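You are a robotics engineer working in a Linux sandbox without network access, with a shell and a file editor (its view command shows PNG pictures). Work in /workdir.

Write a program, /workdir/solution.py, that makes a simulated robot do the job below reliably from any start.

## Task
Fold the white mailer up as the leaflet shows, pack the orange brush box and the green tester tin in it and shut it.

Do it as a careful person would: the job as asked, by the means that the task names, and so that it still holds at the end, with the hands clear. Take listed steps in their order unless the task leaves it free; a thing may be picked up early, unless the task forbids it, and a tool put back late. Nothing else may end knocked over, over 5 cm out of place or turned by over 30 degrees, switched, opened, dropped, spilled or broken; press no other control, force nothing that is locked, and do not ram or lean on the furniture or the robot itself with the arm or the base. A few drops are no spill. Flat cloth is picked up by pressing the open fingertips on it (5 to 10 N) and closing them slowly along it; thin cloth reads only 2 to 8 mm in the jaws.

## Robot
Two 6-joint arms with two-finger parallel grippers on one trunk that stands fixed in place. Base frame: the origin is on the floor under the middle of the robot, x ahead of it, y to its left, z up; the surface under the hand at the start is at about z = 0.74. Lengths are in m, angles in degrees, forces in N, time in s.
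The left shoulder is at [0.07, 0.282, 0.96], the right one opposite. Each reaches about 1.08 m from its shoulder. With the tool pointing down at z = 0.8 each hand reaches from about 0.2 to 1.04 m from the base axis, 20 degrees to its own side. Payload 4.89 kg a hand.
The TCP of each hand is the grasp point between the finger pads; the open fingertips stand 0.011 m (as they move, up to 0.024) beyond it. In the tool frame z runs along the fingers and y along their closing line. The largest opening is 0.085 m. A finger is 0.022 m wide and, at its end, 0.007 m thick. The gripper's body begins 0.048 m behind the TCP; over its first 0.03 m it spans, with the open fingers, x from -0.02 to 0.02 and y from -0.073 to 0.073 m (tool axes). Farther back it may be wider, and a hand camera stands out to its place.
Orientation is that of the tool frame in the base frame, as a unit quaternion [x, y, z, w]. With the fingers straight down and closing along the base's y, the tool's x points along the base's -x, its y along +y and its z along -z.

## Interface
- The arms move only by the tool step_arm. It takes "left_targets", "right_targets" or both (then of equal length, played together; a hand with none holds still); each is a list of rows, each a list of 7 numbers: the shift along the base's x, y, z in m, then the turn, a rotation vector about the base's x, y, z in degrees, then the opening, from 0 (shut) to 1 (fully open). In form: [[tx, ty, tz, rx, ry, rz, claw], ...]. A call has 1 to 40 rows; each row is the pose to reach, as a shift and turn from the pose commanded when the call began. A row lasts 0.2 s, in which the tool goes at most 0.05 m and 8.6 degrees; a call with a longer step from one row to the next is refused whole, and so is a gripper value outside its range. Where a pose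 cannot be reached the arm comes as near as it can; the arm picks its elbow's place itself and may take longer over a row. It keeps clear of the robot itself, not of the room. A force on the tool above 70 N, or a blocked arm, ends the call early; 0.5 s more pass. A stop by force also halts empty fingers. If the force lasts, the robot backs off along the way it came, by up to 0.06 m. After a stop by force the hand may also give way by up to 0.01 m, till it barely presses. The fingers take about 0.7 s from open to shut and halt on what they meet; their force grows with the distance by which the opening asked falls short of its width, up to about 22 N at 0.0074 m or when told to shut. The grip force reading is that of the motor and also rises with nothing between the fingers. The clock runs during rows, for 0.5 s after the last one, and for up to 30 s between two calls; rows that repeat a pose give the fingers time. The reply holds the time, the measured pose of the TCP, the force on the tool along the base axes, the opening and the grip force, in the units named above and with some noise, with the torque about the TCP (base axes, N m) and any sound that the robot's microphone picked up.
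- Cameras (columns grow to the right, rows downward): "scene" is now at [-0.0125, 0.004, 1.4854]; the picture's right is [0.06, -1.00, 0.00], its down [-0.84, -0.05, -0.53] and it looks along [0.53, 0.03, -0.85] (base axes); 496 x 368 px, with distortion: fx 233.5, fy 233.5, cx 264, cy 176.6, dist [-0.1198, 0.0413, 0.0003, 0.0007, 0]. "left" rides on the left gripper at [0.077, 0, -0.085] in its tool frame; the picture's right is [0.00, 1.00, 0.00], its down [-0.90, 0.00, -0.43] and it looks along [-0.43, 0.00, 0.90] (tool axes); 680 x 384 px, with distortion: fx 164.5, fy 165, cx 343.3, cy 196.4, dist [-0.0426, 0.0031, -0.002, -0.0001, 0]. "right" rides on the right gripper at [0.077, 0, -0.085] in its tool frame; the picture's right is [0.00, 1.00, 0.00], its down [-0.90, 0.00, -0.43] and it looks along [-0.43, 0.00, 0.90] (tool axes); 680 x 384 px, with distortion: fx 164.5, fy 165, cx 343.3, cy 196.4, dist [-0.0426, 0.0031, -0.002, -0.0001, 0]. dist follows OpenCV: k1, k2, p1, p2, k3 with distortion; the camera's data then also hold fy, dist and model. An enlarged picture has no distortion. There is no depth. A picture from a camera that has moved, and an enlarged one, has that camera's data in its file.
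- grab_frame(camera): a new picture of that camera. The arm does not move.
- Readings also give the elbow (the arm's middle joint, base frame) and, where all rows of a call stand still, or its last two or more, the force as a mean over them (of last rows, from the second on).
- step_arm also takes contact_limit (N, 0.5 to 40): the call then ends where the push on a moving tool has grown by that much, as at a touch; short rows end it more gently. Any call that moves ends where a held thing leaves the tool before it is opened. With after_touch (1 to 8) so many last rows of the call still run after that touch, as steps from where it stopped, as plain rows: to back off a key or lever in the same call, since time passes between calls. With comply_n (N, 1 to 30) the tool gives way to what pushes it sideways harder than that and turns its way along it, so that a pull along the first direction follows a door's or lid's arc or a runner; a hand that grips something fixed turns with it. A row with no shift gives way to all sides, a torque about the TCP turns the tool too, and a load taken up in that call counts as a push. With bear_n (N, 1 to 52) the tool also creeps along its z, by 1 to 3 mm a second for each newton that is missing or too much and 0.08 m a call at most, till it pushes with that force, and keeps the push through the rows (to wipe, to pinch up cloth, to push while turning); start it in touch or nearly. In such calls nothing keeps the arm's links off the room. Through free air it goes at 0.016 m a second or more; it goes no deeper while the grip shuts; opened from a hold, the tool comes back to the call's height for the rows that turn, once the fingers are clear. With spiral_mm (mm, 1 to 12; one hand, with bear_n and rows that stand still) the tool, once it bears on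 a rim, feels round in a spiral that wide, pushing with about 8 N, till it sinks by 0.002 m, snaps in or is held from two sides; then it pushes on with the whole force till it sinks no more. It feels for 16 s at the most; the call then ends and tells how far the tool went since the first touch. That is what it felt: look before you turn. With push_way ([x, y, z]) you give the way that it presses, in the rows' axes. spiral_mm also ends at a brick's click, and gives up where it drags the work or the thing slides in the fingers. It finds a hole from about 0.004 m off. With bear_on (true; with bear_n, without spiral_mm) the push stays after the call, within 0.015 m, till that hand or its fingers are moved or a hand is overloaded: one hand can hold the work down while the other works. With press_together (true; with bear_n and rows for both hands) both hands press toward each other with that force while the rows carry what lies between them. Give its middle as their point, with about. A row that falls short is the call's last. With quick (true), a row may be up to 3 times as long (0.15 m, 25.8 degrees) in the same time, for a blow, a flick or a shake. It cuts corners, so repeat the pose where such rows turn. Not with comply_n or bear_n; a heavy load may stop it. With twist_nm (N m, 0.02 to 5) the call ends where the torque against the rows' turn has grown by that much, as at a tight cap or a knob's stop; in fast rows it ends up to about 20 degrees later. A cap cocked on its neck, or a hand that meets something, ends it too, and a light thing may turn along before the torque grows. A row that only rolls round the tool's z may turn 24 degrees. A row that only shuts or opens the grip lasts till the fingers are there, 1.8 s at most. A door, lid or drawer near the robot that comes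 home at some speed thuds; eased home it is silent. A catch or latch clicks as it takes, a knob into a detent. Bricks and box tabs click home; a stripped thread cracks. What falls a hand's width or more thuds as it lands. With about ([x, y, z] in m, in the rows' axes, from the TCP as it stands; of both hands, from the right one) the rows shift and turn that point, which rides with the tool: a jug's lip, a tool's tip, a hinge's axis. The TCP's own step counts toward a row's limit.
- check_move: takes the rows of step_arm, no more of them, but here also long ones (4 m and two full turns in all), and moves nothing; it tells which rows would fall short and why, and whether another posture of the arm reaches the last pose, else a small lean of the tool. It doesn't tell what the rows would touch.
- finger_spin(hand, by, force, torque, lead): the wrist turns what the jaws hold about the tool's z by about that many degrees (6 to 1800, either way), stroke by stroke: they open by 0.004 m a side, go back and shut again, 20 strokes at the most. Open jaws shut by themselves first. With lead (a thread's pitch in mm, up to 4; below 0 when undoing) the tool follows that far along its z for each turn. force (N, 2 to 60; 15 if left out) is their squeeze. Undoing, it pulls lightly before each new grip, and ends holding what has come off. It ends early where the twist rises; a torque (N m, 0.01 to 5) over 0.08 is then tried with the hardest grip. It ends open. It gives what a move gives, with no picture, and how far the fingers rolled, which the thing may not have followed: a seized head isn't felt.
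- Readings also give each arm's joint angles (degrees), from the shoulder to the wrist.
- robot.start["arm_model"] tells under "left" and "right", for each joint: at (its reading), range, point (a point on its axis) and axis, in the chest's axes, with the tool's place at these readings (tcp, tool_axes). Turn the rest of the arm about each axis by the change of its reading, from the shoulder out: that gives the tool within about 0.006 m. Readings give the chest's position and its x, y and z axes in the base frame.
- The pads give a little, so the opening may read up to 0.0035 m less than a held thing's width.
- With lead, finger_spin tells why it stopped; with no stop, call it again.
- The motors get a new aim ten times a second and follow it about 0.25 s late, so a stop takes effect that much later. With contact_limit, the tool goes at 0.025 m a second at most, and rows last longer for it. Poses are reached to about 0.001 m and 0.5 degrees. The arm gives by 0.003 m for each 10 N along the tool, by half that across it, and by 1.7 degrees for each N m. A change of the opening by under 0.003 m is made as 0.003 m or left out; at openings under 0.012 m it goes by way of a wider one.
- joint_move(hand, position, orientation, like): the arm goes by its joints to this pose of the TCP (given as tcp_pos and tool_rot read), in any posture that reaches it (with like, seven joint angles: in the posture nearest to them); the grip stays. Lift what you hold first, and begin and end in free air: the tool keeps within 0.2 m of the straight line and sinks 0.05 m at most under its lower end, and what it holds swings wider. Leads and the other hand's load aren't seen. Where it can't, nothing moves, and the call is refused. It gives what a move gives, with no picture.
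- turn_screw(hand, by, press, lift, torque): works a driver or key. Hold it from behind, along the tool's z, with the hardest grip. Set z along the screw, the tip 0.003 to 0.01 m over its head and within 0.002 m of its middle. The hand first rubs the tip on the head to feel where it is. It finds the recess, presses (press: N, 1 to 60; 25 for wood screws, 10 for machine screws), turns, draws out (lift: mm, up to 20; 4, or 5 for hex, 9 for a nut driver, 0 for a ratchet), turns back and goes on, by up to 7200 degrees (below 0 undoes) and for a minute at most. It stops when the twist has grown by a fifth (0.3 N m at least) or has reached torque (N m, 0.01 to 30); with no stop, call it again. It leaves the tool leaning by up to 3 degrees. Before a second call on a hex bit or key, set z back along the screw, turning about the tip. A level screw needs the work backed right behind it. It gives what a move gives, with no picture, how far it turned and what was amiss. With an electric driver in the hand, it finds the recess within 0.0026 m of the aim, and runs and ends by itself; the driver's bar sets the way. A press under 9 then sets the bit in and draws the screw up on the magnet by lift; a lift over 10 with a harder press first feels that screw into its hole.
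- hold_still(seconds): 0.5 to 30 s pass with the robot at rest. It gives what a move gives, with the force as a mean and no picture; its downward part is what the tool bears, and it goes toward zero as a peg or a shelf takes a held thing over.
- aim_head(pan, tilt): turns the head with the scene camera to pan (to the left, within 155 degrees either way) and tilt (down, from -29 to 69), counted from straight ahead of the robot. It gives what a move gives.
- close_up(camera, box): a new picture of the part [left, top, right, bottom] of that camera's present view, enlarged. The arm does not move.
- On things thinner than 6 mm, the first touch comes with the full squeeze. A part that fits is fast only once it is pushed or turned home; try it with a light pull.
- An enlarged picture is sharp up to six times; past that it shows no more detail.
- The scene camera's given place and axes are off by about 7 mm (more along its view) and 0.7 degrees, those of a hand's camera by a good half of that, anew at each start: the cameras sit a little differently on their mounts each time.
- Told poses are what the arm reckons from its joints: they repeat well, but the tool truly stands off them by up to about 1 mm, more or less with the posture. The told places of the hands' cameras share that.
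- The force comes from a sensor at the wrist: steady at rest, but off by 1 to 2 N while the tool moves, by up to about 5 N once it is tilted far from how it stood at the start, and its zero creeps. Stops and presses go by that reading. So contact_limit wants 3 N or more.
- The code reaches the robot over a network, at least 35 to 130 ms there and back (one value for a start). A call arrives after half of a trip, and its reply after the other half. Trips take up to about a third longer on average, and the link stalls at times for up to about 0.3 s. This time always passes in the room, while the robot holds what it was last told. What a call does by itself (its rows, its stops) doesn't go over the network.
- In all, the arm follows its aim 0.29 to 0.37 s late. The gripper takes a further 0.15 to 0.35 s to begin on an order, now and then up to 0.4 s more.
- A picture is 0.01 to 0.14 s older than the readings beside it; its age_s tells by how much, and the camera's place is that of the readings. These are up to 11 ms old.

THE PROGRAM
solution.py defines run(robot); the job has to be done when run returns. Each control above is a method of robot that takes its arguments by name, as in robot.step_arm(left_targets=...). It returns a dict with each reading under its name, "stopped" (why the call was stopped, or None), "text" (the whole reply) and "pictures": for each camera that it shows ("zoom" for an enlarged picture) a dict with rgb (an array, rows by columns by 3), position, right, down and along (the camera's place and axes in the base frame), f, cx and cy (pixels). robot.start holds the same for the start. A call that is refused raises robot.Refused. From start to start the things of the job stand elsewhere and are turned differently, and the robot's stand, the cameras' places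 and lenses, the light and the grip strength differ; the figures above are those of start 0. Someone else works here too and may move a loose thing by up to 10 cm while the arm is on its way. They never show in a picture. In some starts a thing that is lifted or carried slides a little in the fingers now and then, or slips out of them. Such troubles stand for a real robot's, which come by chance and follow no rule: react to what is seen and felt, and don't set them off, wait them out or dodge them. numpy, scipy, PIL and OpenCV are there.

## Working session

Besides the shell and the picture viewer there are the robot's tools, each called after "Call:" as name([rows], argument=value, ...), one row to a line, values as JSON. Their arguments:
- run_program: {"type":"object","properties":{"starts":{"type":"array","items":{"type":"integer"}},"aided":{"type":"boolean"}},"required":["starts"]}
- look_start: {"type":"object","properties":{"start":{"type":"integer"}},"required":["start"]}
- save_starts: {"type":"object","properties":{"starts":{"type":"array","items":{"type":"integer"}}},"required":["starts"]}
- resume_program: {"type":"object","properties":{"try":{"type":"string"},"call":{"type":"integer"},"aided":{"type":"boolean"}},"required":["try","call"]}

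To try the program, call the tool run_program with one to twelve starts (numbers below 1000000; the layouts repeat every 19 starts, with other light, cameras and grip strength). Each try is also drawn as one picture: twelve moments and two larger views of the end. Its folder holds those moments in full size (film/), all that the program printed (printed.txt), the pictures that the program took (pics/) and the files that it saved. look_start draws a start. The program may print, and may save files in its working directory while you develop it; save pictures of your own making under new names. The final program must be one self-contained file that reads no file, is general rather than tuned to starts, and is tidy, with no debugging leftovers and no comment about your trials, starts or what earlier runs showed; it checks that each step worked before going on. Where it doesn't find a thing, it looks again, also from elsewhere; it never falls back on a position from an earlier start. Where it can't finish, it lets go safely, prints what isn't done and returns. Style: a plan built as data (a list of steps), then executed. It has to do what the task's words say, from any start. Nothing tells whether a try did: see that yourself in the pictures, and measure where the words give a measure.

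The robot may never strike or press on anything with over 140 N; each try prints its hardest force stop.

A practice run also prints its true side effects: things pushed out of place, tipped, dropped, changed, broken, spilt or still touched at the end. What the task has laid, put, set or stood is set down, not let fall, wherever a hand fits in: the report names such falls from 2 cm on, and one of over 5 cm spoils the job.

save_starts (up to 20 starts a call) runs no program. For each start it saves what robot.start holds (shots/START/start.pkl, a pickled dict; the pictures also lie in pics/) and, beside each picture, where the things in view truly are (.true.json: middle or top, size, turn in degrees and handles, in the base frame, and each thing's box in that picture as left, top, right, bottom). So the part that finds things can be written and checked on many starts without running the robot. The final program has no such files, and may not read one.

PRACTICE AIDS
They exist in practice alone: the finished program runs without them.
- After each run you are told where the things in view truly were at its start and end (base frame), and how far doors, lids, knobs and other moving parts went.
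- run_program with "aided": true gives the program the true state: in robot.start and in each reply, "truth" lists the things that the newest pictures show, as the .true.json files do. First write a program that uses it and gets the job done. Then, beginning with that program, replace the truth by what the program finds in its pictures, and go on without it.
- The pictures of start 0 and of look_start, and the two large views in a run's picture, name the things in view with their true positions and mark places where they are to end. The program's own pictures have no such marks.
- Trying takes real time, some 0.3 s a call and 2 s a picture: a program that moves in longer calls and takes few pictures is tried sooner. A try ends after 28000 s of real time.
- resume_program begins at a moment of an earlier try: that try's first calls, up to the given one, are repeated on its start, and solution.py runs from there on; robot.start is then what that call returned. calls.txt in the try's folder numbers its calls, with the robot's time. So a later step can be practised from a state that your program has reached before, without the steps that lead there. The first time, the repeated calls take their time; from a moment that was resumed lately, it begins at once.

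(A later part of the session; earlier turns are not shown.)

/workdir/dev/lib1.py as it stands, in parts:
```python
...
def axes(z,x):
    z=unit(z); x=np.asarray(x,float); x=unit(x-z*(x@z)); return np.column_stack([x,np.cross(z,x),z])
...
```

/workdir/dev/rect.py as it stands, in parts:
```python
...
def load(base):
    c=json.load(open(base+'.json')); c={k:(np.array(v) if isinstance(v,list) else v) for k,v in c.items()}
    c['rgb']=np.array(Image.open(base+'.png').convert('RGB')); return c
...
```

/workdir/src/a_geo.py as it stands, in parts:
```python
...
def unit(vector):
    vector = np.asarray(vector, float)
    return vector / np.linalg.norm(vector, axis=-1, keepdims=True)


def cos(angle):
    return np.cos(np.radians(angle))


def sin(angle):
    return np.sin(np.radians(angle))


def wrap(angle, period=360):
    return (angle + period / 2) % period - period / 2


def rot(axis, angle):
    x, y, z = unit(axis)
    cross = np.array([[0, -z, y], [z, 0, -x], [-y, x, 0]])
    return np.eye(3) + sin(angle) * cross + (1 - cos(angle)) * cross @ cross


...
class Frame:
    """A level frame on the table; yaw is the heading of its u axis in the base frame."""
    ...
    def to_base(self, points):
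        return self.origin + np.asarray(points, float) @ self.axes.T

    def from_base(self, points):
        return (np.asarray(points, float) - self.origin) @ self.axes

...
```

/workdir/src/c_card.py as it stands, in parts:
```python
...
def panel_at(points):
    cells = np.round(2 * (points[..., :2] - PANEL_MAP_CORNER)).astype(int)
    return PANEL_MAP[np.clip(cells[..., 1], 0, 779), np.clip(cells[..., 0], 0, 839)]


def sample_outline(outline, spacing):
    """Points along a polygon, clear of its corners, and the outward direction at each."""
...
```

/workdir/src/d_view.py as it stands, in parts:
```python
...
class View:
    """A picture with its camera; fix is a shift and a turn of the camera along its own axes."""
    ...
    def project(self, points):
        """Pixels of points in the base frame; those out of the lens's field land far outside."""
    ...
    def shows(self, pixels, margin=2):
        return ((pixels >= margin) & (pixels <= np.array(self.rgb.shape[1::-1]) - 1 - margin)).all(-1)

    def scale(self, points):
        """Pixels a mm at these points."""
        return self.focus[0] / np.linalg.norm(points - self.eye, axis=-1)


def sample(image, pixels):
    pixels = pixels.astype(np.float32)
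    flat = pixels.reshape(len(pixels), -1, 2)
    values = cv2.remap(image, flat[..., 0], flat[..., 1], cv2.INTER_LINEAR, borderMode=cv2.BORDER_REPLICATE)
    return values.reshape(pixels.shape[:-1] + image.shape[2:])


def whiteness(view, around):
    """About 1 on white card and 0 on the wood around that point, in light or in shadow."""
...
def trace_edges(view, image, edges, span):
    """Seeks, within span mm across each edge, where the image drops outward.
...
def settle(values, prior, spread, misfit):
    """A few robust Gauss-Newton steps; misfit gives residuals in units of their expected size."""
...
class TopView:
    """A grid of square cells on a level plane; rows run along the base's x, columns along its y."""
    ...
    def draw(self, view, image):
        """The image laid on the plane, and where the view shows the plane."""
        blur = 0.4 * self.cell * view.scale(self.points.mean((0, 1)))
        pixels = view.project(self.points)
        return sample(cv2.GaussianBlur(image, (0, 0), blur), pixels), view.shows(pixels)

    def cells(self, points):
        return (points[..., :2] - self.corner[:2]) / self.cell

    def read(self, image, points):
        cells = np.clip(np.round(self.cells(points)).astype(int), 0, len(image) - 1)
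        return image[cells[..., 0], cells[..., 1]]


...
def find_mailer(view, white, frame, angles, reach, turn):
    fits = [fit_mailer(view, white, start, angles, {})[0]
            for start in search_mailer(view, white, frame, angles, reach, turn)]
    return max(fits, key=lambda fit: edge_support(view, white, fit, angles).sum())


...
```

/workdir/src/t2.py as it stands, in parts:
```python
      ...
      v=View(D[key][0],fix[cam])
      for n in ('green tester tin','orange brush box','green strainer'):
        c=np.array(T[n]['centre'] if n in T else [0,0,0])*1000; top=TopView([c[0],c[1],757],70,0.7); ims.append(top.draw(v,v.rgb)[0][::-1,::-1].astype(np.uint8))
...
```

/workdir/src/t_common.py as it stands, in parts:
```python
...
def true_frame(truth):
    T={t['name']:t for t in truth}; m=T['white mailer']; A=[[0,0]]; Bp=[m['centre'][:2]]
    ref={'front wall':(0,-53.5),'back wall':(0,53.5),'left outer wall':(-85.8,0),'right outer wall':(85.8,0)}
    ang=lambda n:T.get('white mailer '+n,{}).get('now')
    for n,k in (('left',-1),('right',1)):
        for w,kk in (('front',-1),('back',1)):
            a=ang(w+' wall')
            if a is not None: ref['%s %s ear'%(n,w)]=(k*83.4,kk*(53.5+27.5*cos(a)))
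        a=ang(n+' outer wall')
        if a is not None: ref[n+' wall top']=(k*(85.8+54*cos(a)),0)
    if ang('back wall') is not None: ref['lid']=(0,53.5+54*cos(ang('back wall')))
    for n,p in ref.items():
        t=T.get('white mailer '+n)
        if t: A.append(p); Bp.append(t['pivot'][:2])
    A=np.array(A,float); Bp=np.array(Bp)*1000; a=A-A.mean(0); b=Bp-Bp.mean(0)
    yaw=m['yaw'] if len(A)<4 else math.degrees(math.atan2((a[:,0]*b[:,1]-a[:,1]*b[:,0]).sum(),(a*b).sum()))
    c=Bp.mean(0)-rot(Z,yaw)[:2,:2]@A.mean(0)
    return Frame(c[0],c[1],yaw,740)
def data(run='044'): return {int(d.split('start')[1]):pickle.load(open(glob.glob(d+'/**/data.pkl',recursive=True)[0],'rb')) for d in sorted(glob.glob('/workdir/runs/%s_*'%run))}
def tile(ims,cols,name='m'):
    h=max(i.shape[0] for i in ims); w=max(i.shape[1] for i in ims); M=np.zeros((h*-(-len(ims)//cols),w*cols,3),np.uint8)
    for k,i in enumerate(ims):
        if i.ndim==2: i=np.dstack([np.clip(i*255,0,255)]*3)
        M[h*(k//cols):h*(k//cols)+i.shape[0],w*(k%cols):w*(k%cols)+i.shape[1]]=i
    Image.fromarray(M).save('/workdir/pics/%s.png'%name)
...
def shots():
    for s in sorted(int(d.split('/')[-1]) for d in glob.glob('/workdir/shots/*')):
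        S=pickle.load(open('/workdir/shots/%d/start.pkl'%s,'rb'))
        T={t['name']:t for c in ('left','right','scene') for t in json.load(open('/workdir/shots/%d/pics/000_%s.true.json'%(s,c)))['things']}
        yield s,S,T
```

View /workdir/pics/m.png

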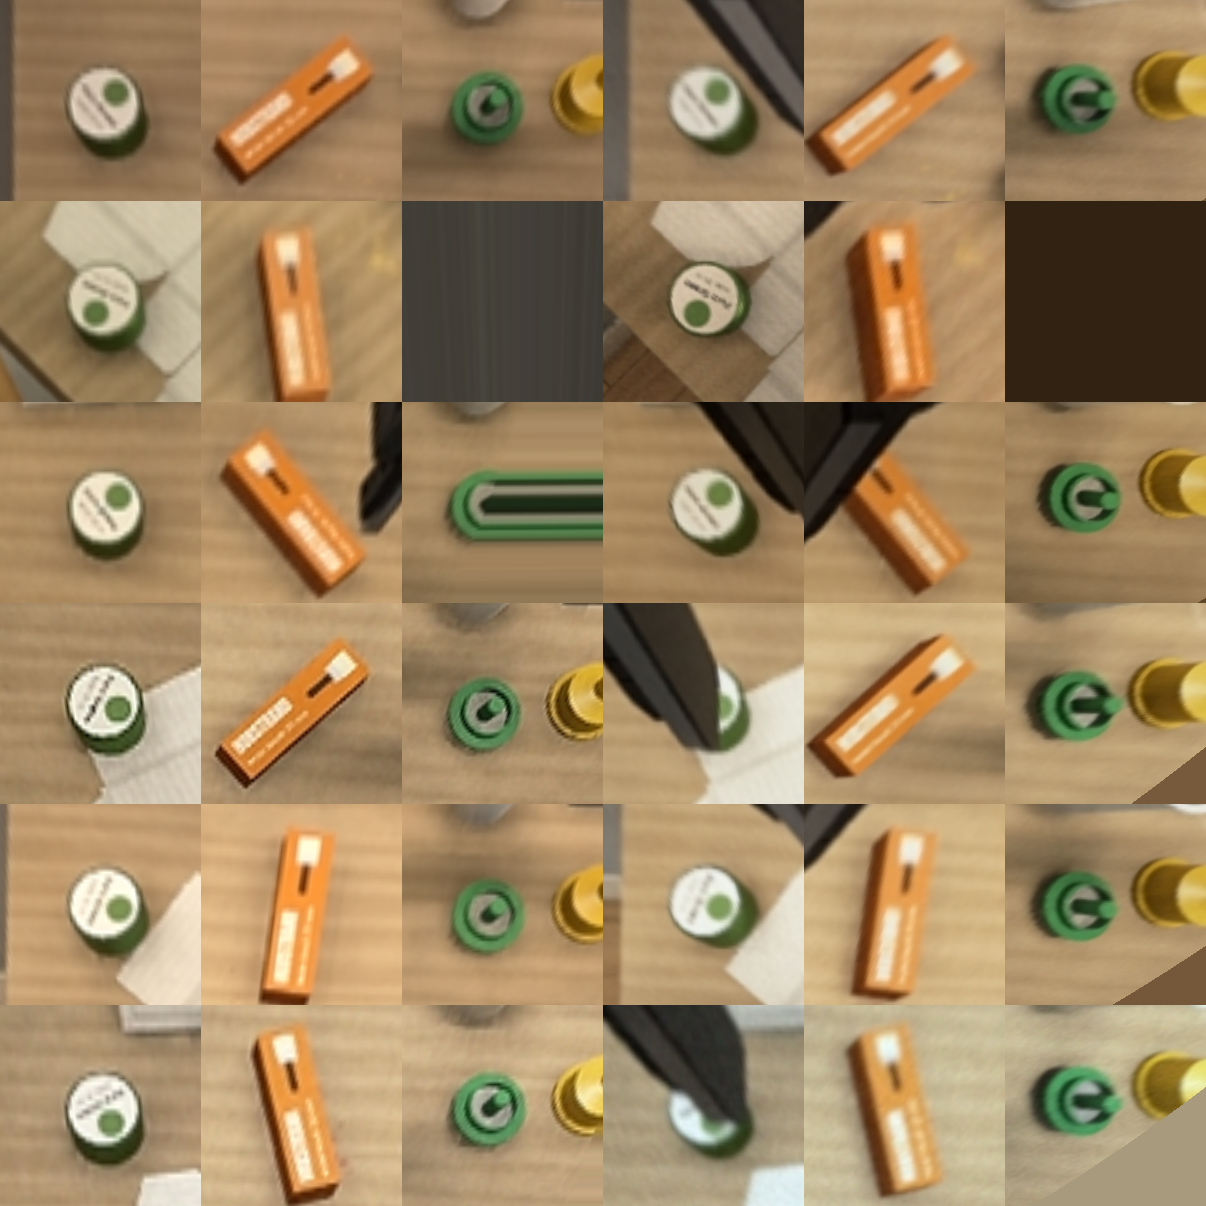

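```bash
cd /workdir/src && cat > e_things.py <<'E'

# ---------------------------------------------------------------- the two things to pack

def wood_colour(view, around):
    steps = np.linspace(-150, 150, 31)
    pixels = view.project(around + np.array([[x, y, 0] for x in steps for y in steps]))
    colours = sample(view.rgb, pixels[view.shows(pixels)]) + 1
    warm = colours[colours[:, 2] < 0.78 * colours[:, 0]]
    return np.median(warm, 0) if len(warm) > 20 else np.array([1, 0.78, 0.55]) * np.median(colours[:, 0])


def disc(radius, cell, half):
    steps = cell * np.arange(-half, half + 1)
    return np.clip((radius - np.hypot(steps[:, None], steps)) / cell + 0.5, 0, 1)


def spread_over(image, mask):
    return cv2.filter2D(image.astype(np.float32), -1, (mask / mask.sum()).astype(np.float32))


class Tin:
    """A low green cylinder with a white label on top."""

    name, length, width, height, label = "green tester tin", 54, 54, 17, 24.3
    outline = 27 * np.array([[cos(a), sin(a), 0] for a in range(0, 360, 30)])

    def tint(self, view, around):
        return view.rgb[..., 2] / (1.6 * wood_colour(view, around)[2])

    def match(self, view, top):
        """How well each cell fits as the middle of its top, and its yaw there."""
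        around = top.points.mean((0, 1))
        wood, colours = wood_colour(view, around), top.draw(view, view.rgb)[0] + 4
        green = ((colours[..., 1] / colours[..., 0] > 1.33 * wood[1] / wood[0])
                 & (colours[..., 1] > 1.15 * colours[..., 2]))
        white, shown = top.draw(view, self.tint(view, around))
        within = partial(disc, cell=top.cell, half=17)
        contrast = spread_over(white, within(22) - within(12)) - spread_over(white, within(27.5) - within(24.5))
        return 3 * contrast * np.clip(spread_over(green, within(33)) / 0.1, 0, 1) * shown, np.full(white.shape, -90.0)

    def edges(self, frame, eye):
        outward = np.array([[cos(a), sin(a), 0] for a in range(0, 360, 8)])
        return Edges(frame.origin + self.label * outward + self.height * Z, np.cross(Z, outward), outward)


class BrushBox:
    """A long orange carton with white print."""

    name, length, width, height = "orange brush box", 115, 34, 16
    corners = [(-57.5, -17), (57.5, -17), (57.5, 17), (-57.5, 17)]
    outline = np.array([[u, v, 0] for u in np.linspace(-57.5, 57.5, 7) for v in (-17, 17)])
    rim, outward = sample_outline(corners, 5)

    def tint(self, view, around):
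        red, green, _ = wood_colour(view, around)
        return (3.5 * (view.rgb[..., 0] / red - view.rgb[..., 1] / green)).astype(np.float32)

    def match(self, view, top):
        """How well each cell fits as the middle of its top, and its yaw there."""
        orange, shown = top.draw(view, self.tint(view, top.points.mean((0, 1))))
        orange = cv2.morphologyEx(np.clip(orange, 0, 1) * shown, cv2.MORPH_CLOSE, np.ones((7, 7)))
        x, y = np.meshgrid(*[top.cell * np.arange(-40, 41)] * 2, indexing="ij")
        yaws, scores = np.arange(-180, 0, 6.0), []
        for yaw in yaws:
            along, across = np.abs(x * cos(yaw) + y * sin(yaw)), np.abs(y * cos(yaw) - x * sin(yaw))
            ends = (along > 66) & (along < 76) & (across < 17)
            sides = (along < 55) & (across > 26) & (across < 34)
            scores.append(spread_over(orange, (along < 56) & (across < 16))
                          - 0.7 * spread_over(orange, ends) - 0.7 * spread_over(orange, sides))
        return 1.3 * np.max(scores, 0), yaws[np.argmax(scores, 0)]

    def edges(self, frame, eye):
        """Its silhouette: the foot of the sides that face the eye, the top rim of the others."""
        points, outward = frame.to_base(self.rim), self.outward @ frame.axes.T
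        points[:, 2] += self.height * (((eye - points) * outward).sum(-1) < 0)
        return Edges(points, np.cross(Z, outward), outward)


TIN, BRUSH = Tin(), BrushBox()


def fit_thing(view, tint, thing, frame):
    """Refines the thing's frame on its edges; also gives the share of them that is seen."""
    def unpack(values):
        return Frame(*values[:3], frame.origin[2])

    values = prior = np.array([*frame.place, 0])
    for span in (8, 4, 2.5):
        edges = thing.edges(unpack(values), view.eye)
        found, normals, drop = trace_edges(view, tint, edges, span)
        weight = np.clip(drop / EDGE_DROP - 1, 0, 1) / (0.15 * span * view.scale(edges.points))

        def misfit(trial):
            points = thing.edges(unpack(trial), view.eye).points
            return weight * (((view.project(points) - found) * normals).sum(-1) + trial[-1])

        values = settle(values, prior, np.array([10, 10, 10, 0.5]), misfit)
    return unpack(values), np.mean(drop > 1.5 * EDGE_DROP)


def find_thing(view, thing, around, reach):
    """The thing's frame, if the view shows it within reach of that point on the table; else None."""
    top = TopView(around + thing.height * Z, reach + 80, 2)
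    scores, yaws = thing.match(view, top)
    scores = scores * (np.linalg.norm((top.points - around)[..., :2], axis=-1) < reach)
    peaks = np.argwhere((scores == ndimage.maximum_filter(scores, 21)) & (scores > 0.25))
    best, best_merit = None, 0
    for row, column in sorted(peaks, key=lambda peak: -scores[tuple(peak)])[:3]:
        start = Frame(*top.points[row, column, :2], yaws[row, column], around[2])
        frame, seen = fit_thing(view, thing.tint(view, start.origin), thing, start)
        if seen > 0.55 and seen * scores[row, column] > best_merit:
            best, best_merit = frame, seen * scores[row, column]
    return best

E
cat > t3.py <<'E'
from t_common import *
for s,S,T in shots():
    v=View(S['pictures']['scene']); o=[]
    for th in (TIN,BRUSH):
        around=np.array([520,-40,740.]); t=T[th.name]; c=np.array(t['centre'])*1000
        top=TopView(around+th.height*Z,560,2); sc,yw=th.match(v,top); d=np.linalg.norm((top.points-c)[...,:2],axis=-1)
        F=find_thing(v,th,around,480)
        o.append('%.2f/%.2f %s'%(sc[d<25].max(),sc[d>60].max(),'NONE' if F is None else '%.0f %.0f %.2f'%(np.linalg.norm(F.origin[:2]-c[:2]),wrap(F.yaw-t['yaw'],180) if th is BRUSH else 0,fit_thing(v,th.tint(v,F.origin),th,F)[1])))
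    print(s,' | '.join(o),end='\n' if s%2 else '      ')
E
python3 t3.py
```

```text
0 0.28/0.29 8 0 1.00 | 0.84/0.36 5 -1 1.00      1 0.15/0.27 NONE | 0.95/0.34 5 -0 1.00
2 0.96/0.38 9 0 1.00 | 1.03/0.38 9 0 1.00      3 0.77/0.31 1 0 1.00 | 0.85/0.32 5 -1 1.00
4 0.33/0.26 22 0 1.00 | 0.46/0.28 12 0 1.00      5 0.84/0.30 12 0 1.00 | 0.87/0.30 21 -1 1.00
6 0.69/0.29 8 0 1.00 | 0.98/0.28 8 -0 1.00      7 1.03/0.29 24 0 1.00 | 0.95/0.41 14 -0 1.00
8 1.00/0.28 3 0 1.00 | 0.88/0.29 7 13 0.83      9 0.43/0.33 18 0 1.00 | 0.81/0.32 20 -0 1.00
10 0.07/0.22 NONE | 0.77/0.27 8 -1 1.00      11 0.79/0.30 7 0 1.00 | 0.80/0.30 15 7 0.85
12 0.64/0.30 12 0 1.00 | 0.97/0.33 4 0 1.00      13 0.33/0.28 9 0 1.00 | 1.01/0.39 5 -2 1.00
14 0.00/0.42 NONE | 0.69/0.32 24 -1 0.83      15 0.51/0.30 16 0 1.00 | 1.04/0.43 17 1 1.00
16 0.00/0.02 NONE | 0.62/0.26 9 -2 1.00      17 0.00/0.25 NONE | 0.77/0.25 13 13 0.78
18 1.00/0.32 8 0 1.00 | 0.93/0.32 9 -1 1.00      19 0.40/0.26 18 0 1.00 | 0.61/0.23 18 -1 1.00
20 0.21/0.20 NONE | 0.98/0.36 4 0 1.00      21 0.02/0.21 NONE | 0.82/0.34 11 -0 1.00
22 1.70/0.32 10 0 1.00 | 1.08/0.46 6 -0 1.00      23 0.08/0.14 NONE | 0.82/0.25 5 -2 1.00
24 1.17/0.35 9 0 1.00 | 0.88/0.31 12 -0 1.00      25 0.40/0.28 6 0 1.00 | 1.01/0.29 7 -0 1.00
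26 0.78/0.32 3 0 1.00 | 0.95/0.32 2 -1 1.00      27 1.41/0.30 18 0 1.00 | 0.99/0.43 27 -2 1.00
28 0.08/0.31 NONE | 0.94/0.45 23 0 1.00      29 0.13/0.19 NONE | 0.82/0.32 7 -2 1.00
30 0.56/0.28 14 0 1.00 | 0.85/0.36 15 -0 1.00      31 1.10/0.27 19 0 1.00 | 0.99/0.39 15 1 1.00
32 0.42/0.29 12 0 1.00 | 1.04/0.41 13 -1 1.00      33 0.07/0.19 NONE | 0.78/0.34 32 0 0.83
34 0.32/0.31 11 0 1.00 | 0.81/0.30 6 -0 1.00      35 0.71/0.59 7 0 1.00 | 0.99/0.40 9 -0 1.00
36 0.32/0.31 21 0 1.00 | 0.76/0.31 17 13 0.77      37 0.24/0.34 NONE | 0.91/0.41 11 -0 1.00
38 0.37/0.32 27 0 1.00 | 0.90/0.44 28 -2 1.00      39 -0.00/0.14 NONE | 0.30/0.33 40 -2 0.77
40 0.67/0.36 11 0 1.00 | 1.04/0.36 2 1 1.00      41 0.61/0.29 13 0 1.00 | 0.82/0.47 8 -0 1.00
42 0.01/0.21 NONE | 0.85/0.31 10 -1 1.00      43 0.13/0.27 NONE | 0.84/0.33 5 -0 1.00
44 0.33/0.30 10 0 1.00 | 0.83/0.31 9 0 1.00      45 0.54/0.28 20 0 1.00 | 0.83/0.36 14 -1 1.00
46 0.79/0.28 26 0 1.00 | 0.80/0.37 22 -0 1.00      47 0.87/0.27 6 0 1.00 | 0.99/0.36 3 0 1.00
48 0.16/0.21 NONE | 0.88/0.33 13 -1 1.00      49 0.51/0.28 13 0 1.00 | 0.77/0.27 12 -1 1.00
50 0.66/0.29 9 0 1.00 | 0.96/0.34 15 1 1.00      51 0.55/0.27 15 0 1.00 | 0.82/0.31 17 -2 1.00
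52 0.92/0.21 5 0 1.00 | 0.66/0.29 6 0 1.00      53 0.47/0.30 13 0 1.00 | 0.86/0.32 11 1 1.00
54 0.37/0.01 4 0 1.00 | 0.89/0.29 4 -1 1.00      55 0.00/0.29 NONE | 0.80/0.35 16 0 1.00
56 0.16/0.29 NONE | 0.85/0.49 24 -0 1.00      57 0.70/0.29 8 0 1.00 | 0.95/0.46 10 -0 1.00
71 0.07/0.13 NONE | 0.75/0.36 34 -1 0.80
```

```bash
cd /workdir/src && python3 - <<'E'
s=open('e_things.py').read()
s=s.replace('''        green = ((colours[..., 1] / colours[..., 0] > 1.33 * wood[1] / wood[0])
                 & (colours[..., 1] > 1.15 * colours[..., 2]))''','''        green = (np.clip((colours[..., 1] / colours[..., 0] * wood[0] / wood[1] - 1.15) / 0.15, 0, 1)
                 * np.clip((colours[..., 1] / colours[..., 2] - 1.1) / 0.15, 0, 1))''')
s=s.replace("contrast = spread_over(white, within(22) - within(12)) - spread_over(white, within(27.5) - within(24.5))","contrast = spread_over(white, within(22)) - 0.75 * spread_over(white, within(28) - within(24.5))")
s=s.replace("return 3 * contrast","return 2 * contrast")
s=s.replace("(across > 26) & (across < 34)","(across > 19) & (across < 32)").replace("(along > 66) & (along < 76)","(along > 61) & (along < 76)").replace("for span in (8, 4, 2.5)","for span in (10, 8, 4, 2.5)")
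s=s.replace("(scores > 0.25)","(scores > 0.15)")
open('e_things.py','w').write(s)
E
cat > t3.py <<'E'
from t_common import *
def test(tag,v,T,around,reach):
    o=[];bad=False
    for th in (TIN,BRUSH):
        t=T[th.name]; c=np.array(t['centre'])*1000
        if not v.shows(v.project(c),15): o.append('-'); continue
        top=TopView(around+th.height*Z,reach+80,2); sc,yw=th.match(v,top); d=np.linalg.norm((top.points-c)[...,:2],axis=-1)
        F=find_thing(v,th,around,reach)
        e=None if F is None else (np.linalg.norm(F.origin[:2]-c[:2]),wrap(F.yaw-t['yaw'],180) if th is BRUSH else 0,fit_thing(v,th.tint(v,F.origin),th,F)[1])
        bad|=e is None or e[0]>42 or abs(e[1])>3
        o.append('%.2f/%.2f %s'%(sc[d<25].max(),sc[d>60].max(),'NONE' if F is None else '%.1f %.1f %.2f'%e))
    if bad or isinstance(tag,tuple): print(tag,' | '.join(o))
for s,S,T in shots(): test(s,View(S['pictures']['scene']),T,np.array([520,-40,740.]),480)
cal=pickle.load(open('cal.pkl','rb'))
for s,D in data().items():
    T={t['name']:t for k in D for t in D[k][1]}
    for k,c in (('wide','scene'),('zoom','scene'),(('left',2),'left')): test((s,k),View(D[k][0],cal[s][2][c]),T,np.array([520,-40,740.]),480)
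E
python3 t3.py
```

```text
8 1.11/0.64 2.7 0.0 1.00 | 0.67/0.25 6.8 12.9 0.83
11 1.15/0.67 6.7 0.0 1.00 | 0.70/0.23 23.8 -6.4 0.57
16 0.91/0.09 12.3 0.0 1.00 | 0.47/0.23 6.2 20.7 0.73
17 0.98/0.43 4.3 0.0 1.00 | 0.64/0.21 13.5 13.6 0.80
27 1.25/0.79 17.9 0.0 1.00 | 0.70/0.33 21.0 10.9 0.77
30 0.98/0.46 13.6 0.0 1.00 | 0.68/0.25 5.8 13.2 0.78
36 1.13/0.52 21.1 0.0 1.00 | 0.63/0.26 16.8 12.8 0.77
45 1.37/0.49 19.7 0.0 1.00 | 0.69/0.31 5.8 11.9 0.77
46 1.05/0.69 25.8 0.0 1.00 | 0.60/0.29 28.6 11.4 0.77
49 0.92/0.45 13.3 0.0 1.00 | 0.62/0.22 7.1 12.4 0.77
51 1.11/0.44 15.3 0.0 1.00 | 0.55/0.23 5.3 20.0 0.68
(1, 'wide') 1.21/0.45 3.4 0.0 1.00 | 0.98/0.33 2.6 0.0 1.00
(1, 'zoom') 1.27/0.32 2.8 0.0 1.00 | -
(1, ('left', 2)) 1.20/0.44 3.7 0.0 0.62 | 0.80/0.36 3.4 0.3 1.00
(14, 'wide') 1.15/0.45 2.0 0.0 1.00 | 0.68/0.33 4.5 -0.0 1.00
(14, 'zoom') 1.24/0.34 2.6 0.0 1.00 | -
(14, ('left', 2)) 1.08/0.47 1.9 0.0 1.00 | 0.62/0.33 NONE
(16, 'wide') 1.38/0.41 5.1 0.0 1.00 | 0.82/0.29 1.8 0.2 1.00
(16, 'zoom') 1.45/0.24 4.5 0.0 1.00 | 0.92/0.33 2.3 0.2 1.00
(16, ('left', 2)) 1.77/0.59 5.0 0.0 0.82 | 0.44/0.37 NONE
(3, 'wide') 1.32/0.45 2.6 0.0 1.00 | 1.08/0.32 3.3 -0.3 1.00
(3, 'zoom') 1.31/0.46 2.7 0.0 1.00 | -
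(3, ('left', 2)) 0.09/0.20 NONE | 0.83/0.36 2.0 0.1 1.00
(5, 'wide') 1.29/0.50 3.2 0.0 1.00 | 0.75/0.28 2.1 -0.3 1.00
(5, 'zoom') 1.33/0.57 2.8 0.0 1.00 | 0.94/0.34 3.0 -0.6 1.00
(5, ('left', 2)) 1.25/0.80 2.3 0.0 1.00 | 0.51/0.27 NONE
(9, 'wide') 1.27/0.50 4.0 0.0 1.00 | 0.77/0.31 1.1 0.3 1.00
(9, 'zoom') 1.27/0.38 2.9 0.0 1.00 | 0.95/0.37 1.2 0.2 1.00
(9, ('left', 2)) 0.19/0.17 NONE | 0.60/0.25 NONE
```

```bash
cd /workdir/src && cat > t4.py <<'E'
from t_common import *
ims=[]
for s,S,T in shots():
    if s not in (8,11,16,17): continue
    v=View(S['pictures']['scene']); t=T[BRUSH.name]; c=np.array(t['centre'])*1000; c[2]=740
    top=TopView(c+16*Z,100,2); sc,yw=BRUSH.match(v,top); i=np.unravel_index(sc.argmax(),sc.shape); print(s,t['yaw'],yw[i],sc.max(),top.points[i]-c)
    F=Frame(*top.points[i][:2],yw[i],740); G,seen=fit_thing(v,BRUSH.tint(v,c),BRUSH,F); print(G.place,seen)
    top=TopView(c+16*Z,100,.7); ims+=[top.draw(v,v.rgb)[0].astype(np.uint8),top.draw(v,BRUSH.tint(v,c))[0]]
tile(ims,4)
E
python3 t4.py
```

```text
8 -149.0 -144.0 0.6962537 [-2. -6. 16.]
[ 638.51 -297.68 -136.1 ] 0.8333333333333334
11 -122.0 -126.0 0.72205037 [-22.   4.  16.]
[ 550.11 -264.   -128.28] 0.5666666666666667
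16 39.0 -120.0 0.48034865 [ 4.  4. 16.]
[ 583.82 -390.93 -120.06] 0.75
17 -113.0 -108.0 0.71859324 [-14.   6.  16.]
[ 435.86 -345.45  -99.34] 0.75
```

View /workdir/pics/m.png

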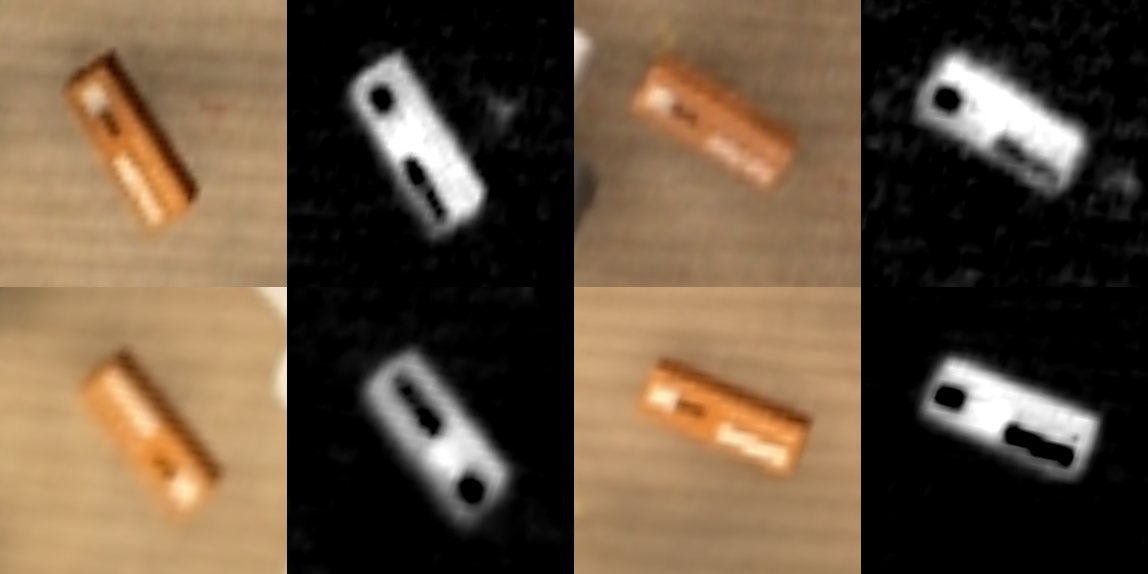

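```bash
cd /workdir/src && python3 - <<'E'
s=open('e_things.py').read()
s=s.replace('''        red, green, _ = wood_colour(view, around)
        return (3.5 * (view.rgb[..., 0] / red - view.rgb[..., 1] / green)).astype(np.float32)
''','''        """How orange the picture is, with the print filled in."""
        red, green, _ = wood_colour(view, around)
        orange = (3.5 * (view.rgb[..., 0] / red - view.rgb[..., 1] / green)).astype(np.float32)
        size = 2 * math.ceil(9 * view.scale(around)) + 1
        return cv2.morphologyEx(np.maximum(cv2.GaussianBlur(orange, (0, 0), 0.7), 0), cv2.MORPH_CLOSE,
                                cv2.getStructuringElement(cv2.MORPH_ELLIPSE, (size, size)))
''')
s=s.replace("orange = cv2.morphologyEx(np.clip(orange, 0, 1) * shown, cv2.MORPH_CLOSE, np.ones((7, 7)))","orange = np.clip(orange, 0, 1) * shown")
open('e_things.py','w').write(s)
E
python3 t3.py | grep -v "zoom\|wide"
cat > f_table.py <<'E'

# ---------------------------------------------------------------- room on the table

FLAT_RIM = RIM_POINTS[RIM_CUT][::2]


def signed_distance(mask, cell):
    """Distance from the masked cells; below 0 inside them."""
    return cell * (ndimage.distance_transform_edt(~mask) - ndimage.distance_transform_edt(mask))


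class Table:
    """A map of the table top around the flat blank: how far each cell is from things and edges."""

    def __init__(self, view, blank, things):
        self.top = top = TopView(np.array([520, -40, blank.origin[2]]), 560, 4)
        colours, shown = top.draw(view, view.rgb)
        ours = panel_at(blank.from_base(top.points)) >= 0
        for thing, frame in things.items():
            foot = frame.to_base(thing.outline)
            lid = view.eye + (foot - view.eye) * (1 + 1.3 * thing.height / (view.eye[2] - frame.origin[2]))
            ours |= self.hull(np.vstack([foot, lid]))
        beside = signed_distance(ours, top.cell)
        wood = self.bare_wood(colours, shown, beside)
        self.on_table, far = self.bounds(wood, beside < 10)
        blocked = far | self.on_table & ~wood & (beside > 14)
        pieces, count = ndimage.label(ndimage.binary_opening(blocked, np.ones((4, 4))))
        sizes = ndimage.sum_labels(blocked, pieces, np.arange(count + 1))
        self.to_things = signed_distance((pieces > 0) & (sizes[pieces] > 40), top.cell)
        self.to_edge = -signed_distance(self.on_table, top.cell)

    def hull(self, points):
        mask = np.zeros(self.top.points.shape[:2], np.uint8)
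        cv2.fillConvexPoly(mask, cv2.convexHull(np.round(self.top.cells(points)[:, ::-1]).astype(np.int32)), 1)
        return mask > 0

    @staticmethod
    def bare_wood(colours, shown, beside):
        """The cells that look like the wood by the blank and join it without a sharp edge between."""
        logs = cv2.GaussianBlur(np.log(colours + 6), (0, 0), 0.8)
        tones = np.dstack([logs[..., 1], logs[..., 0] - logs[..., 1], logs[..., 2] - logs[..., 1]])
        ring = (beside > 12) & (beside < 36) & shown
        off = tones - np.median(tones[ring], 0)
        steep = np.linalg.norm([np.gradient(logs[..., i], axis=axis) for i in range(3) for axis in (0, 1)], axis=0)
        alike = (off[..., 0] > -0.7) & (off[..., 0] < 0.4) & (np.abs(off[..., 1]) < 0.1) & (np.abs(off[..., 2]) < 0.13)
        smooth = alike & shown & (steep < max(0.06, 3 * np.median(steep[ring])))
        pieces, count = ndimage.label(ndimage.binary_opening(smooth, np.ones((4, 4))))
        votes = np.bincount(pieces[ring & (np.abs(off[..., 0]) < 0.12)], minlength=count + 1)
        return ndimage.binary_dilation((pieces > 0) & (votes[pieces] > 0.02 * ring.sum()))

    def bounds(self, wood, ours):
        """The least rectangle round the wood, and the cells beyond its far side."""
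        places = self.top.points[..., :2]
        corners = cv2.boxPoints(cv2.minAreaRect(places[wood].astype(np.float32)))
        sides = np.roll(corners, -1, 0) - corners
        outward = unit((corners + sides / 2) - corners.mean(0))
        beyond = np.einsum("rcsi,si->rcs", places[:, :, None] - corners, outward)
        lengths = np.linalg.norm(sides, axis=1)
        far = np.argmax(outward[:, 0] + 0.3 * lengths / lengths.max())
        return (beyond < 0).all(-1), beyond[..., far] >= 0

    def clearance(self, points):
        """Room between points and whatever stands on the table; tall things lean back like the leaflet."""
        height = points[..., 2] - self.top.corner[2]
        return self.top.read(self.to_things, points) + np.maximum(height - 70, 0) / 2

    def support(self, points):
        return self.top.read(self.to_edge, points)

E
cat > t4.py <<'E'
from t_common import *
import sys
ims=[]; sel=eval(sys.argv[1])
for s,S,T in shots():
    if s not in sel: continue
    v=View(S['pictures']['scene']); F0=Frame(470,-40,-90,740); w=whiteness(v,F0.origin); F=find_mailer(v,w,F0,{},340,180)
    m=T['white mailer']; e=F.place-[m['centre'][0]*1000,m['centre'][1]*1000,m['yaw']]
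    if np.abs(e).max()>35: print(s,'BLANK',e)
    th={t:find_thing(v,t,np.array([520,-40,740.]),480) for t in (TIN,BRUSH)}
    M=Table(v,F,th); im=M.top.draw(v,v.rgb)[0].astype(np.uint8)
    for mask,col in ((M.to_things<0,(255,0,0)),(M.to_edge>0,(0,255,255))):
        cv2.drawContours(im,cv2.findContours(mask.astype(np.uint8),cv2.RETR_LIST,cv2.CHAIN_APPROX_NONE)[0],-1,col,1)
    im=np.ascontiguousarray(im[::-1,::-1][30:250]); cv2.putText(im,str(s),(3,14),0,.5,(255,255,0),1); ims.append(im)
tile(ims,6)
E
python3 t4.py "range(24)"
```

```text
8 1.11/0.64 2.7 0.0 1.00 | 0.64/0.21 6.5 14.0 0.82
11 1.15/0.67 6.7 0.0 1.00 | 0.67/0.24 16.1 14.5 0.80
17 0.98/0.43 4.3 0.0 1.00 | 0.62/0.19 13.2 14.1 0.70
27 1.25/0.79 17.9 0.0 1.00 | 0.72/0.36 20.7 11.8 0.73
30 0.98/0.46 13.6 0.0 1.00 | 0.64/0.23 5.5 14.7 0.75
36 1.13/0.52 21.1 0.0 1.00 | 0.60/0.25 16.6 13.0 0.77
37 1.07/0.65 9.3 0.0 1.00 | 0.69/0.32 19.3 13.0 0.80
45 1.37/0.49 19.7 0.0 1.00 | 0.67/0.29 11.3 4.3 1.00
46 1.05/0.69 25.8 0.0 1.00 | 0.58/0.30 28.8 11.2 0.75
49 0.92/0.45 13.3 0.0 1.00 | 0.61/0.22 7.0 11.9 0.75
(1, ('left', 2)) 1.20/0.44 3.7 0.0 0.62 | 0.81/0.34 3.3 0.3 1.00
(14, ('left', 2)) 1.08/0.47 1.9 0.0 1.00 | 0.64/0.32 NONE
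(16, ('left', 2)) 1.77/0.59 5.0 0.0 0.82 | 0.45/0.35 NONE
(3, ('left', 2)) 0.09/0.20 NONE | 0.77/0.35 1.9 0.1 1.00
(5, ('left', 2)) 1.25/0.80 2.3 0.0 1.00 | 0.53/0.26 NONE
(9, ('left', 2)) 0.19/0.17 NONE | 0.64/0.26 NONE
```

View /workdir/pics/m.png

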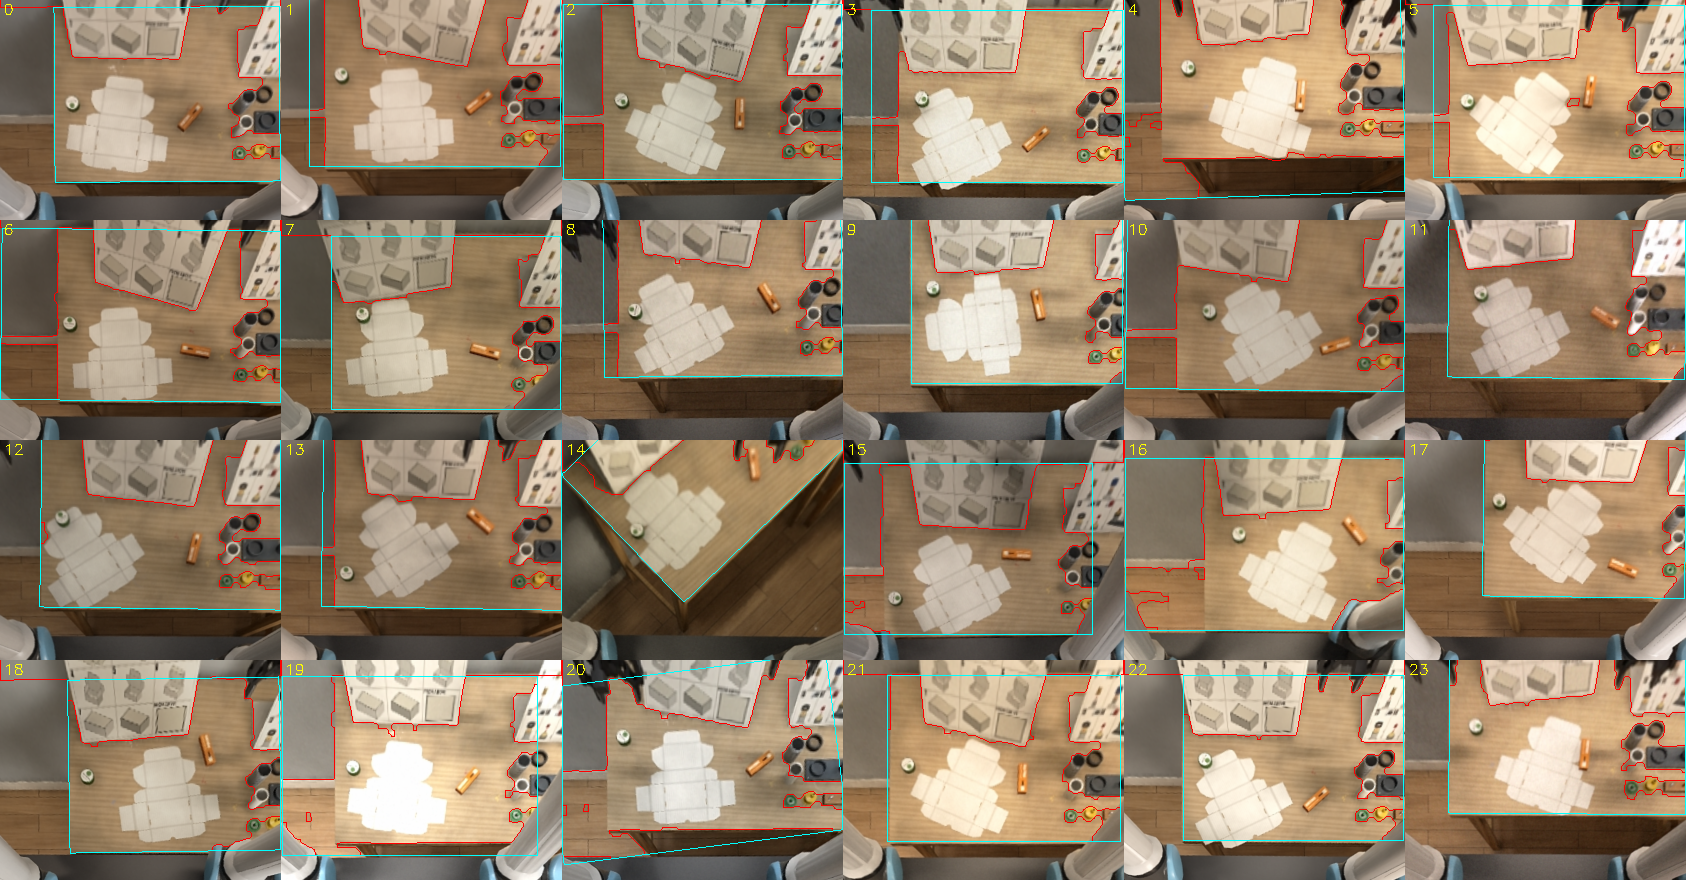

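```bash
cd /workdir/src && python3 - <<'E'
s=open('e_things.py').read()
s=s.replace("np.maximum(cv2.GaussianBlur(orange, (0, 0), 0.7), 0)","np.clip(1.8 * cv2.GaussianBlur(orange, (0, 0), 0.7), 0, 1)")
s=s.replace("orange = np.clip(orange, 0, 1) * shown","orange = orange * shown").replace("return 1.3 * np.max(scores, 0)","return np.max(scores, 0)")
open('e_things.py','w').write(s)
s=open('f_table.py').read()
a=s.index("        wood = self.bare_wood"); b=s.index("    def hull")
s=s[:a]+'''        logs = cv2.GaussianBlur(np.log(colours + 6), (0, 0), 0.8)
        wood = self.bare_wood(logs, shown, beside)
        self.on_table, far = self.bounds(logs, wood, shown & (beside > 14), blank.origin)
        blocked = far | self.on_table & ~wood & (beside > 14)
        pieces, count = ndimage.label(ndimage.binary_opening(blocked, np.ones((5, 5))))
        sizes = ndimage.sum_labels(blocked, pieces, np.arange(count + 1))
        self.to_things = signed_distance((pieces > 0) & (sizes[pieces] > 60), top.cell)
        self.to_edge = -signed_distance(self.on_table, top.cell)

'''+s[b:]
s=s.replace('''    def bare_wood(colours, shown, beside):
        """The cells that look like the wood by the blank and join it without a sharp edge between."""
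        logs = cv2.GaussianBlur(np.log(colours + 6), (0, 0), 0.8)
''','''    def bare_wood(logs, shown, beside):
        """The cells that look like the wood by the blank and join it without a sharp edge between."""
''')
a=s.index("    def bounds"); b=s.index("    def clearance")
s=s[:a]+'''    def bounds(self, logs, wood, usable, middle):
        """The cells within the table's straight edges, and those beyond its far side."""
        top = self.top
        out, along = np.arange(60, 520, 4.0), np.arange(-420, 420, 4.0)

        def edge_lengths(heading):
            normal, side = rot(Z, heading).T[:2]
            line = middle + out[:, None, None] * normal + along[:, None] * side
            inner, outer = (sample(logs, top.cells(line + shift * normal)[..., ::-1]) for shift in (-7, 7))
            step = np.clip((np.linalg.norm(inner - outer, axis=-1) - 0.1) / 0.15, 0, 1)
            return 4 * (step * top.read(wood, line - 16 * normal) * top.read(usable, line + 7 * normal)).sum(1)

        lengths = {heading: edge_lengths(heading) for heading in range(65, 296)}
        square = max(range(65, 155), key=lambda first: sum(
            lengths[heading].max() ** 2 for heading in range(first, 296, 90)))
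        offsets = top.points - middle
        within = np.ones(wood.shape, bool)
        for heading in range(square, 296, 90):
            if lengths[heading].max() > 170:
                first = np.argmax(lengths[heading] > 0.6 * lengths[heading].max())
                within &= offsets @ rot(Z, heading)[:, 0] < out[first + lengths[heading][first:first + 5].argmax()]
        far = np.zeros(wood.shape, bool)
        for heading in (square - 90, square - 180):
            if abs(heading) < 65:
                depth = offsets @ rot(Z, heading)[:, 0]
                far |= depth > np.percentile(depth[wood & within], 99.7)
        return within, far

'''+s[b:]
s=s.replace("blocked = far | self.on_table & ~wood & (beside > 14)","blocked = far | ndimage.binary_erosion(self.on_table, iterations=3, border_value=1) & ~wood & (beside > 14)")
open('f_table.py','w').write(s)
E
python3 t3.py | grep -v "zoom\|wide\|left"; time python3 t4.py "range(30)"
```

```text
8 1.11/0.64 2.7 0.0 1.00 | 0.39/0.24 7.8 11.1 1.00
16 0.91/0.09 12.3 0.0 1.00 | 0.42/0.30 6.9 6.1 1.00
17 0.98/0.43 4.3 0.0 1.00 | 0.49/0.20 12.7 10.3 1.00
18 1.23/0.49 8.4 0.0 1.00 | 0.51/0.27 1.4 9.9 1.00
30 0.98/0.46 13.6 0.0 1.00 | 0.51/0.31 6.0 13.2 0.83
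35 1.27/0.90 7.3 0.0 1.00 | 0.43/0.27 NONE
36 1.13/0.52 21.1 0.0 1.00 | 0.56/0.26 13.6 5.5 1.00
45 1.37/0.49 19.7 0.0 1.00 | 0.52/0.32 4.3 12.8 0.68
49 0.92/0.45 13.3 0.0 1.00 | 0.55/0.31 6.7 11.4 0.87
54 1.08/0.05 4.5 0.0 1.00 | 0.38/0.24 NONE
56 0.99/0.49 23.7 0.0 1.00 | 0.44/0.31 26.2 10.1 0.98
71 0.89/0.37 10.5 0.0 0.98 | 0.36/0.28 9.0 15.7 0.68
real	1m38.973s
user	1m36.968s
sys	0m2.183s
```

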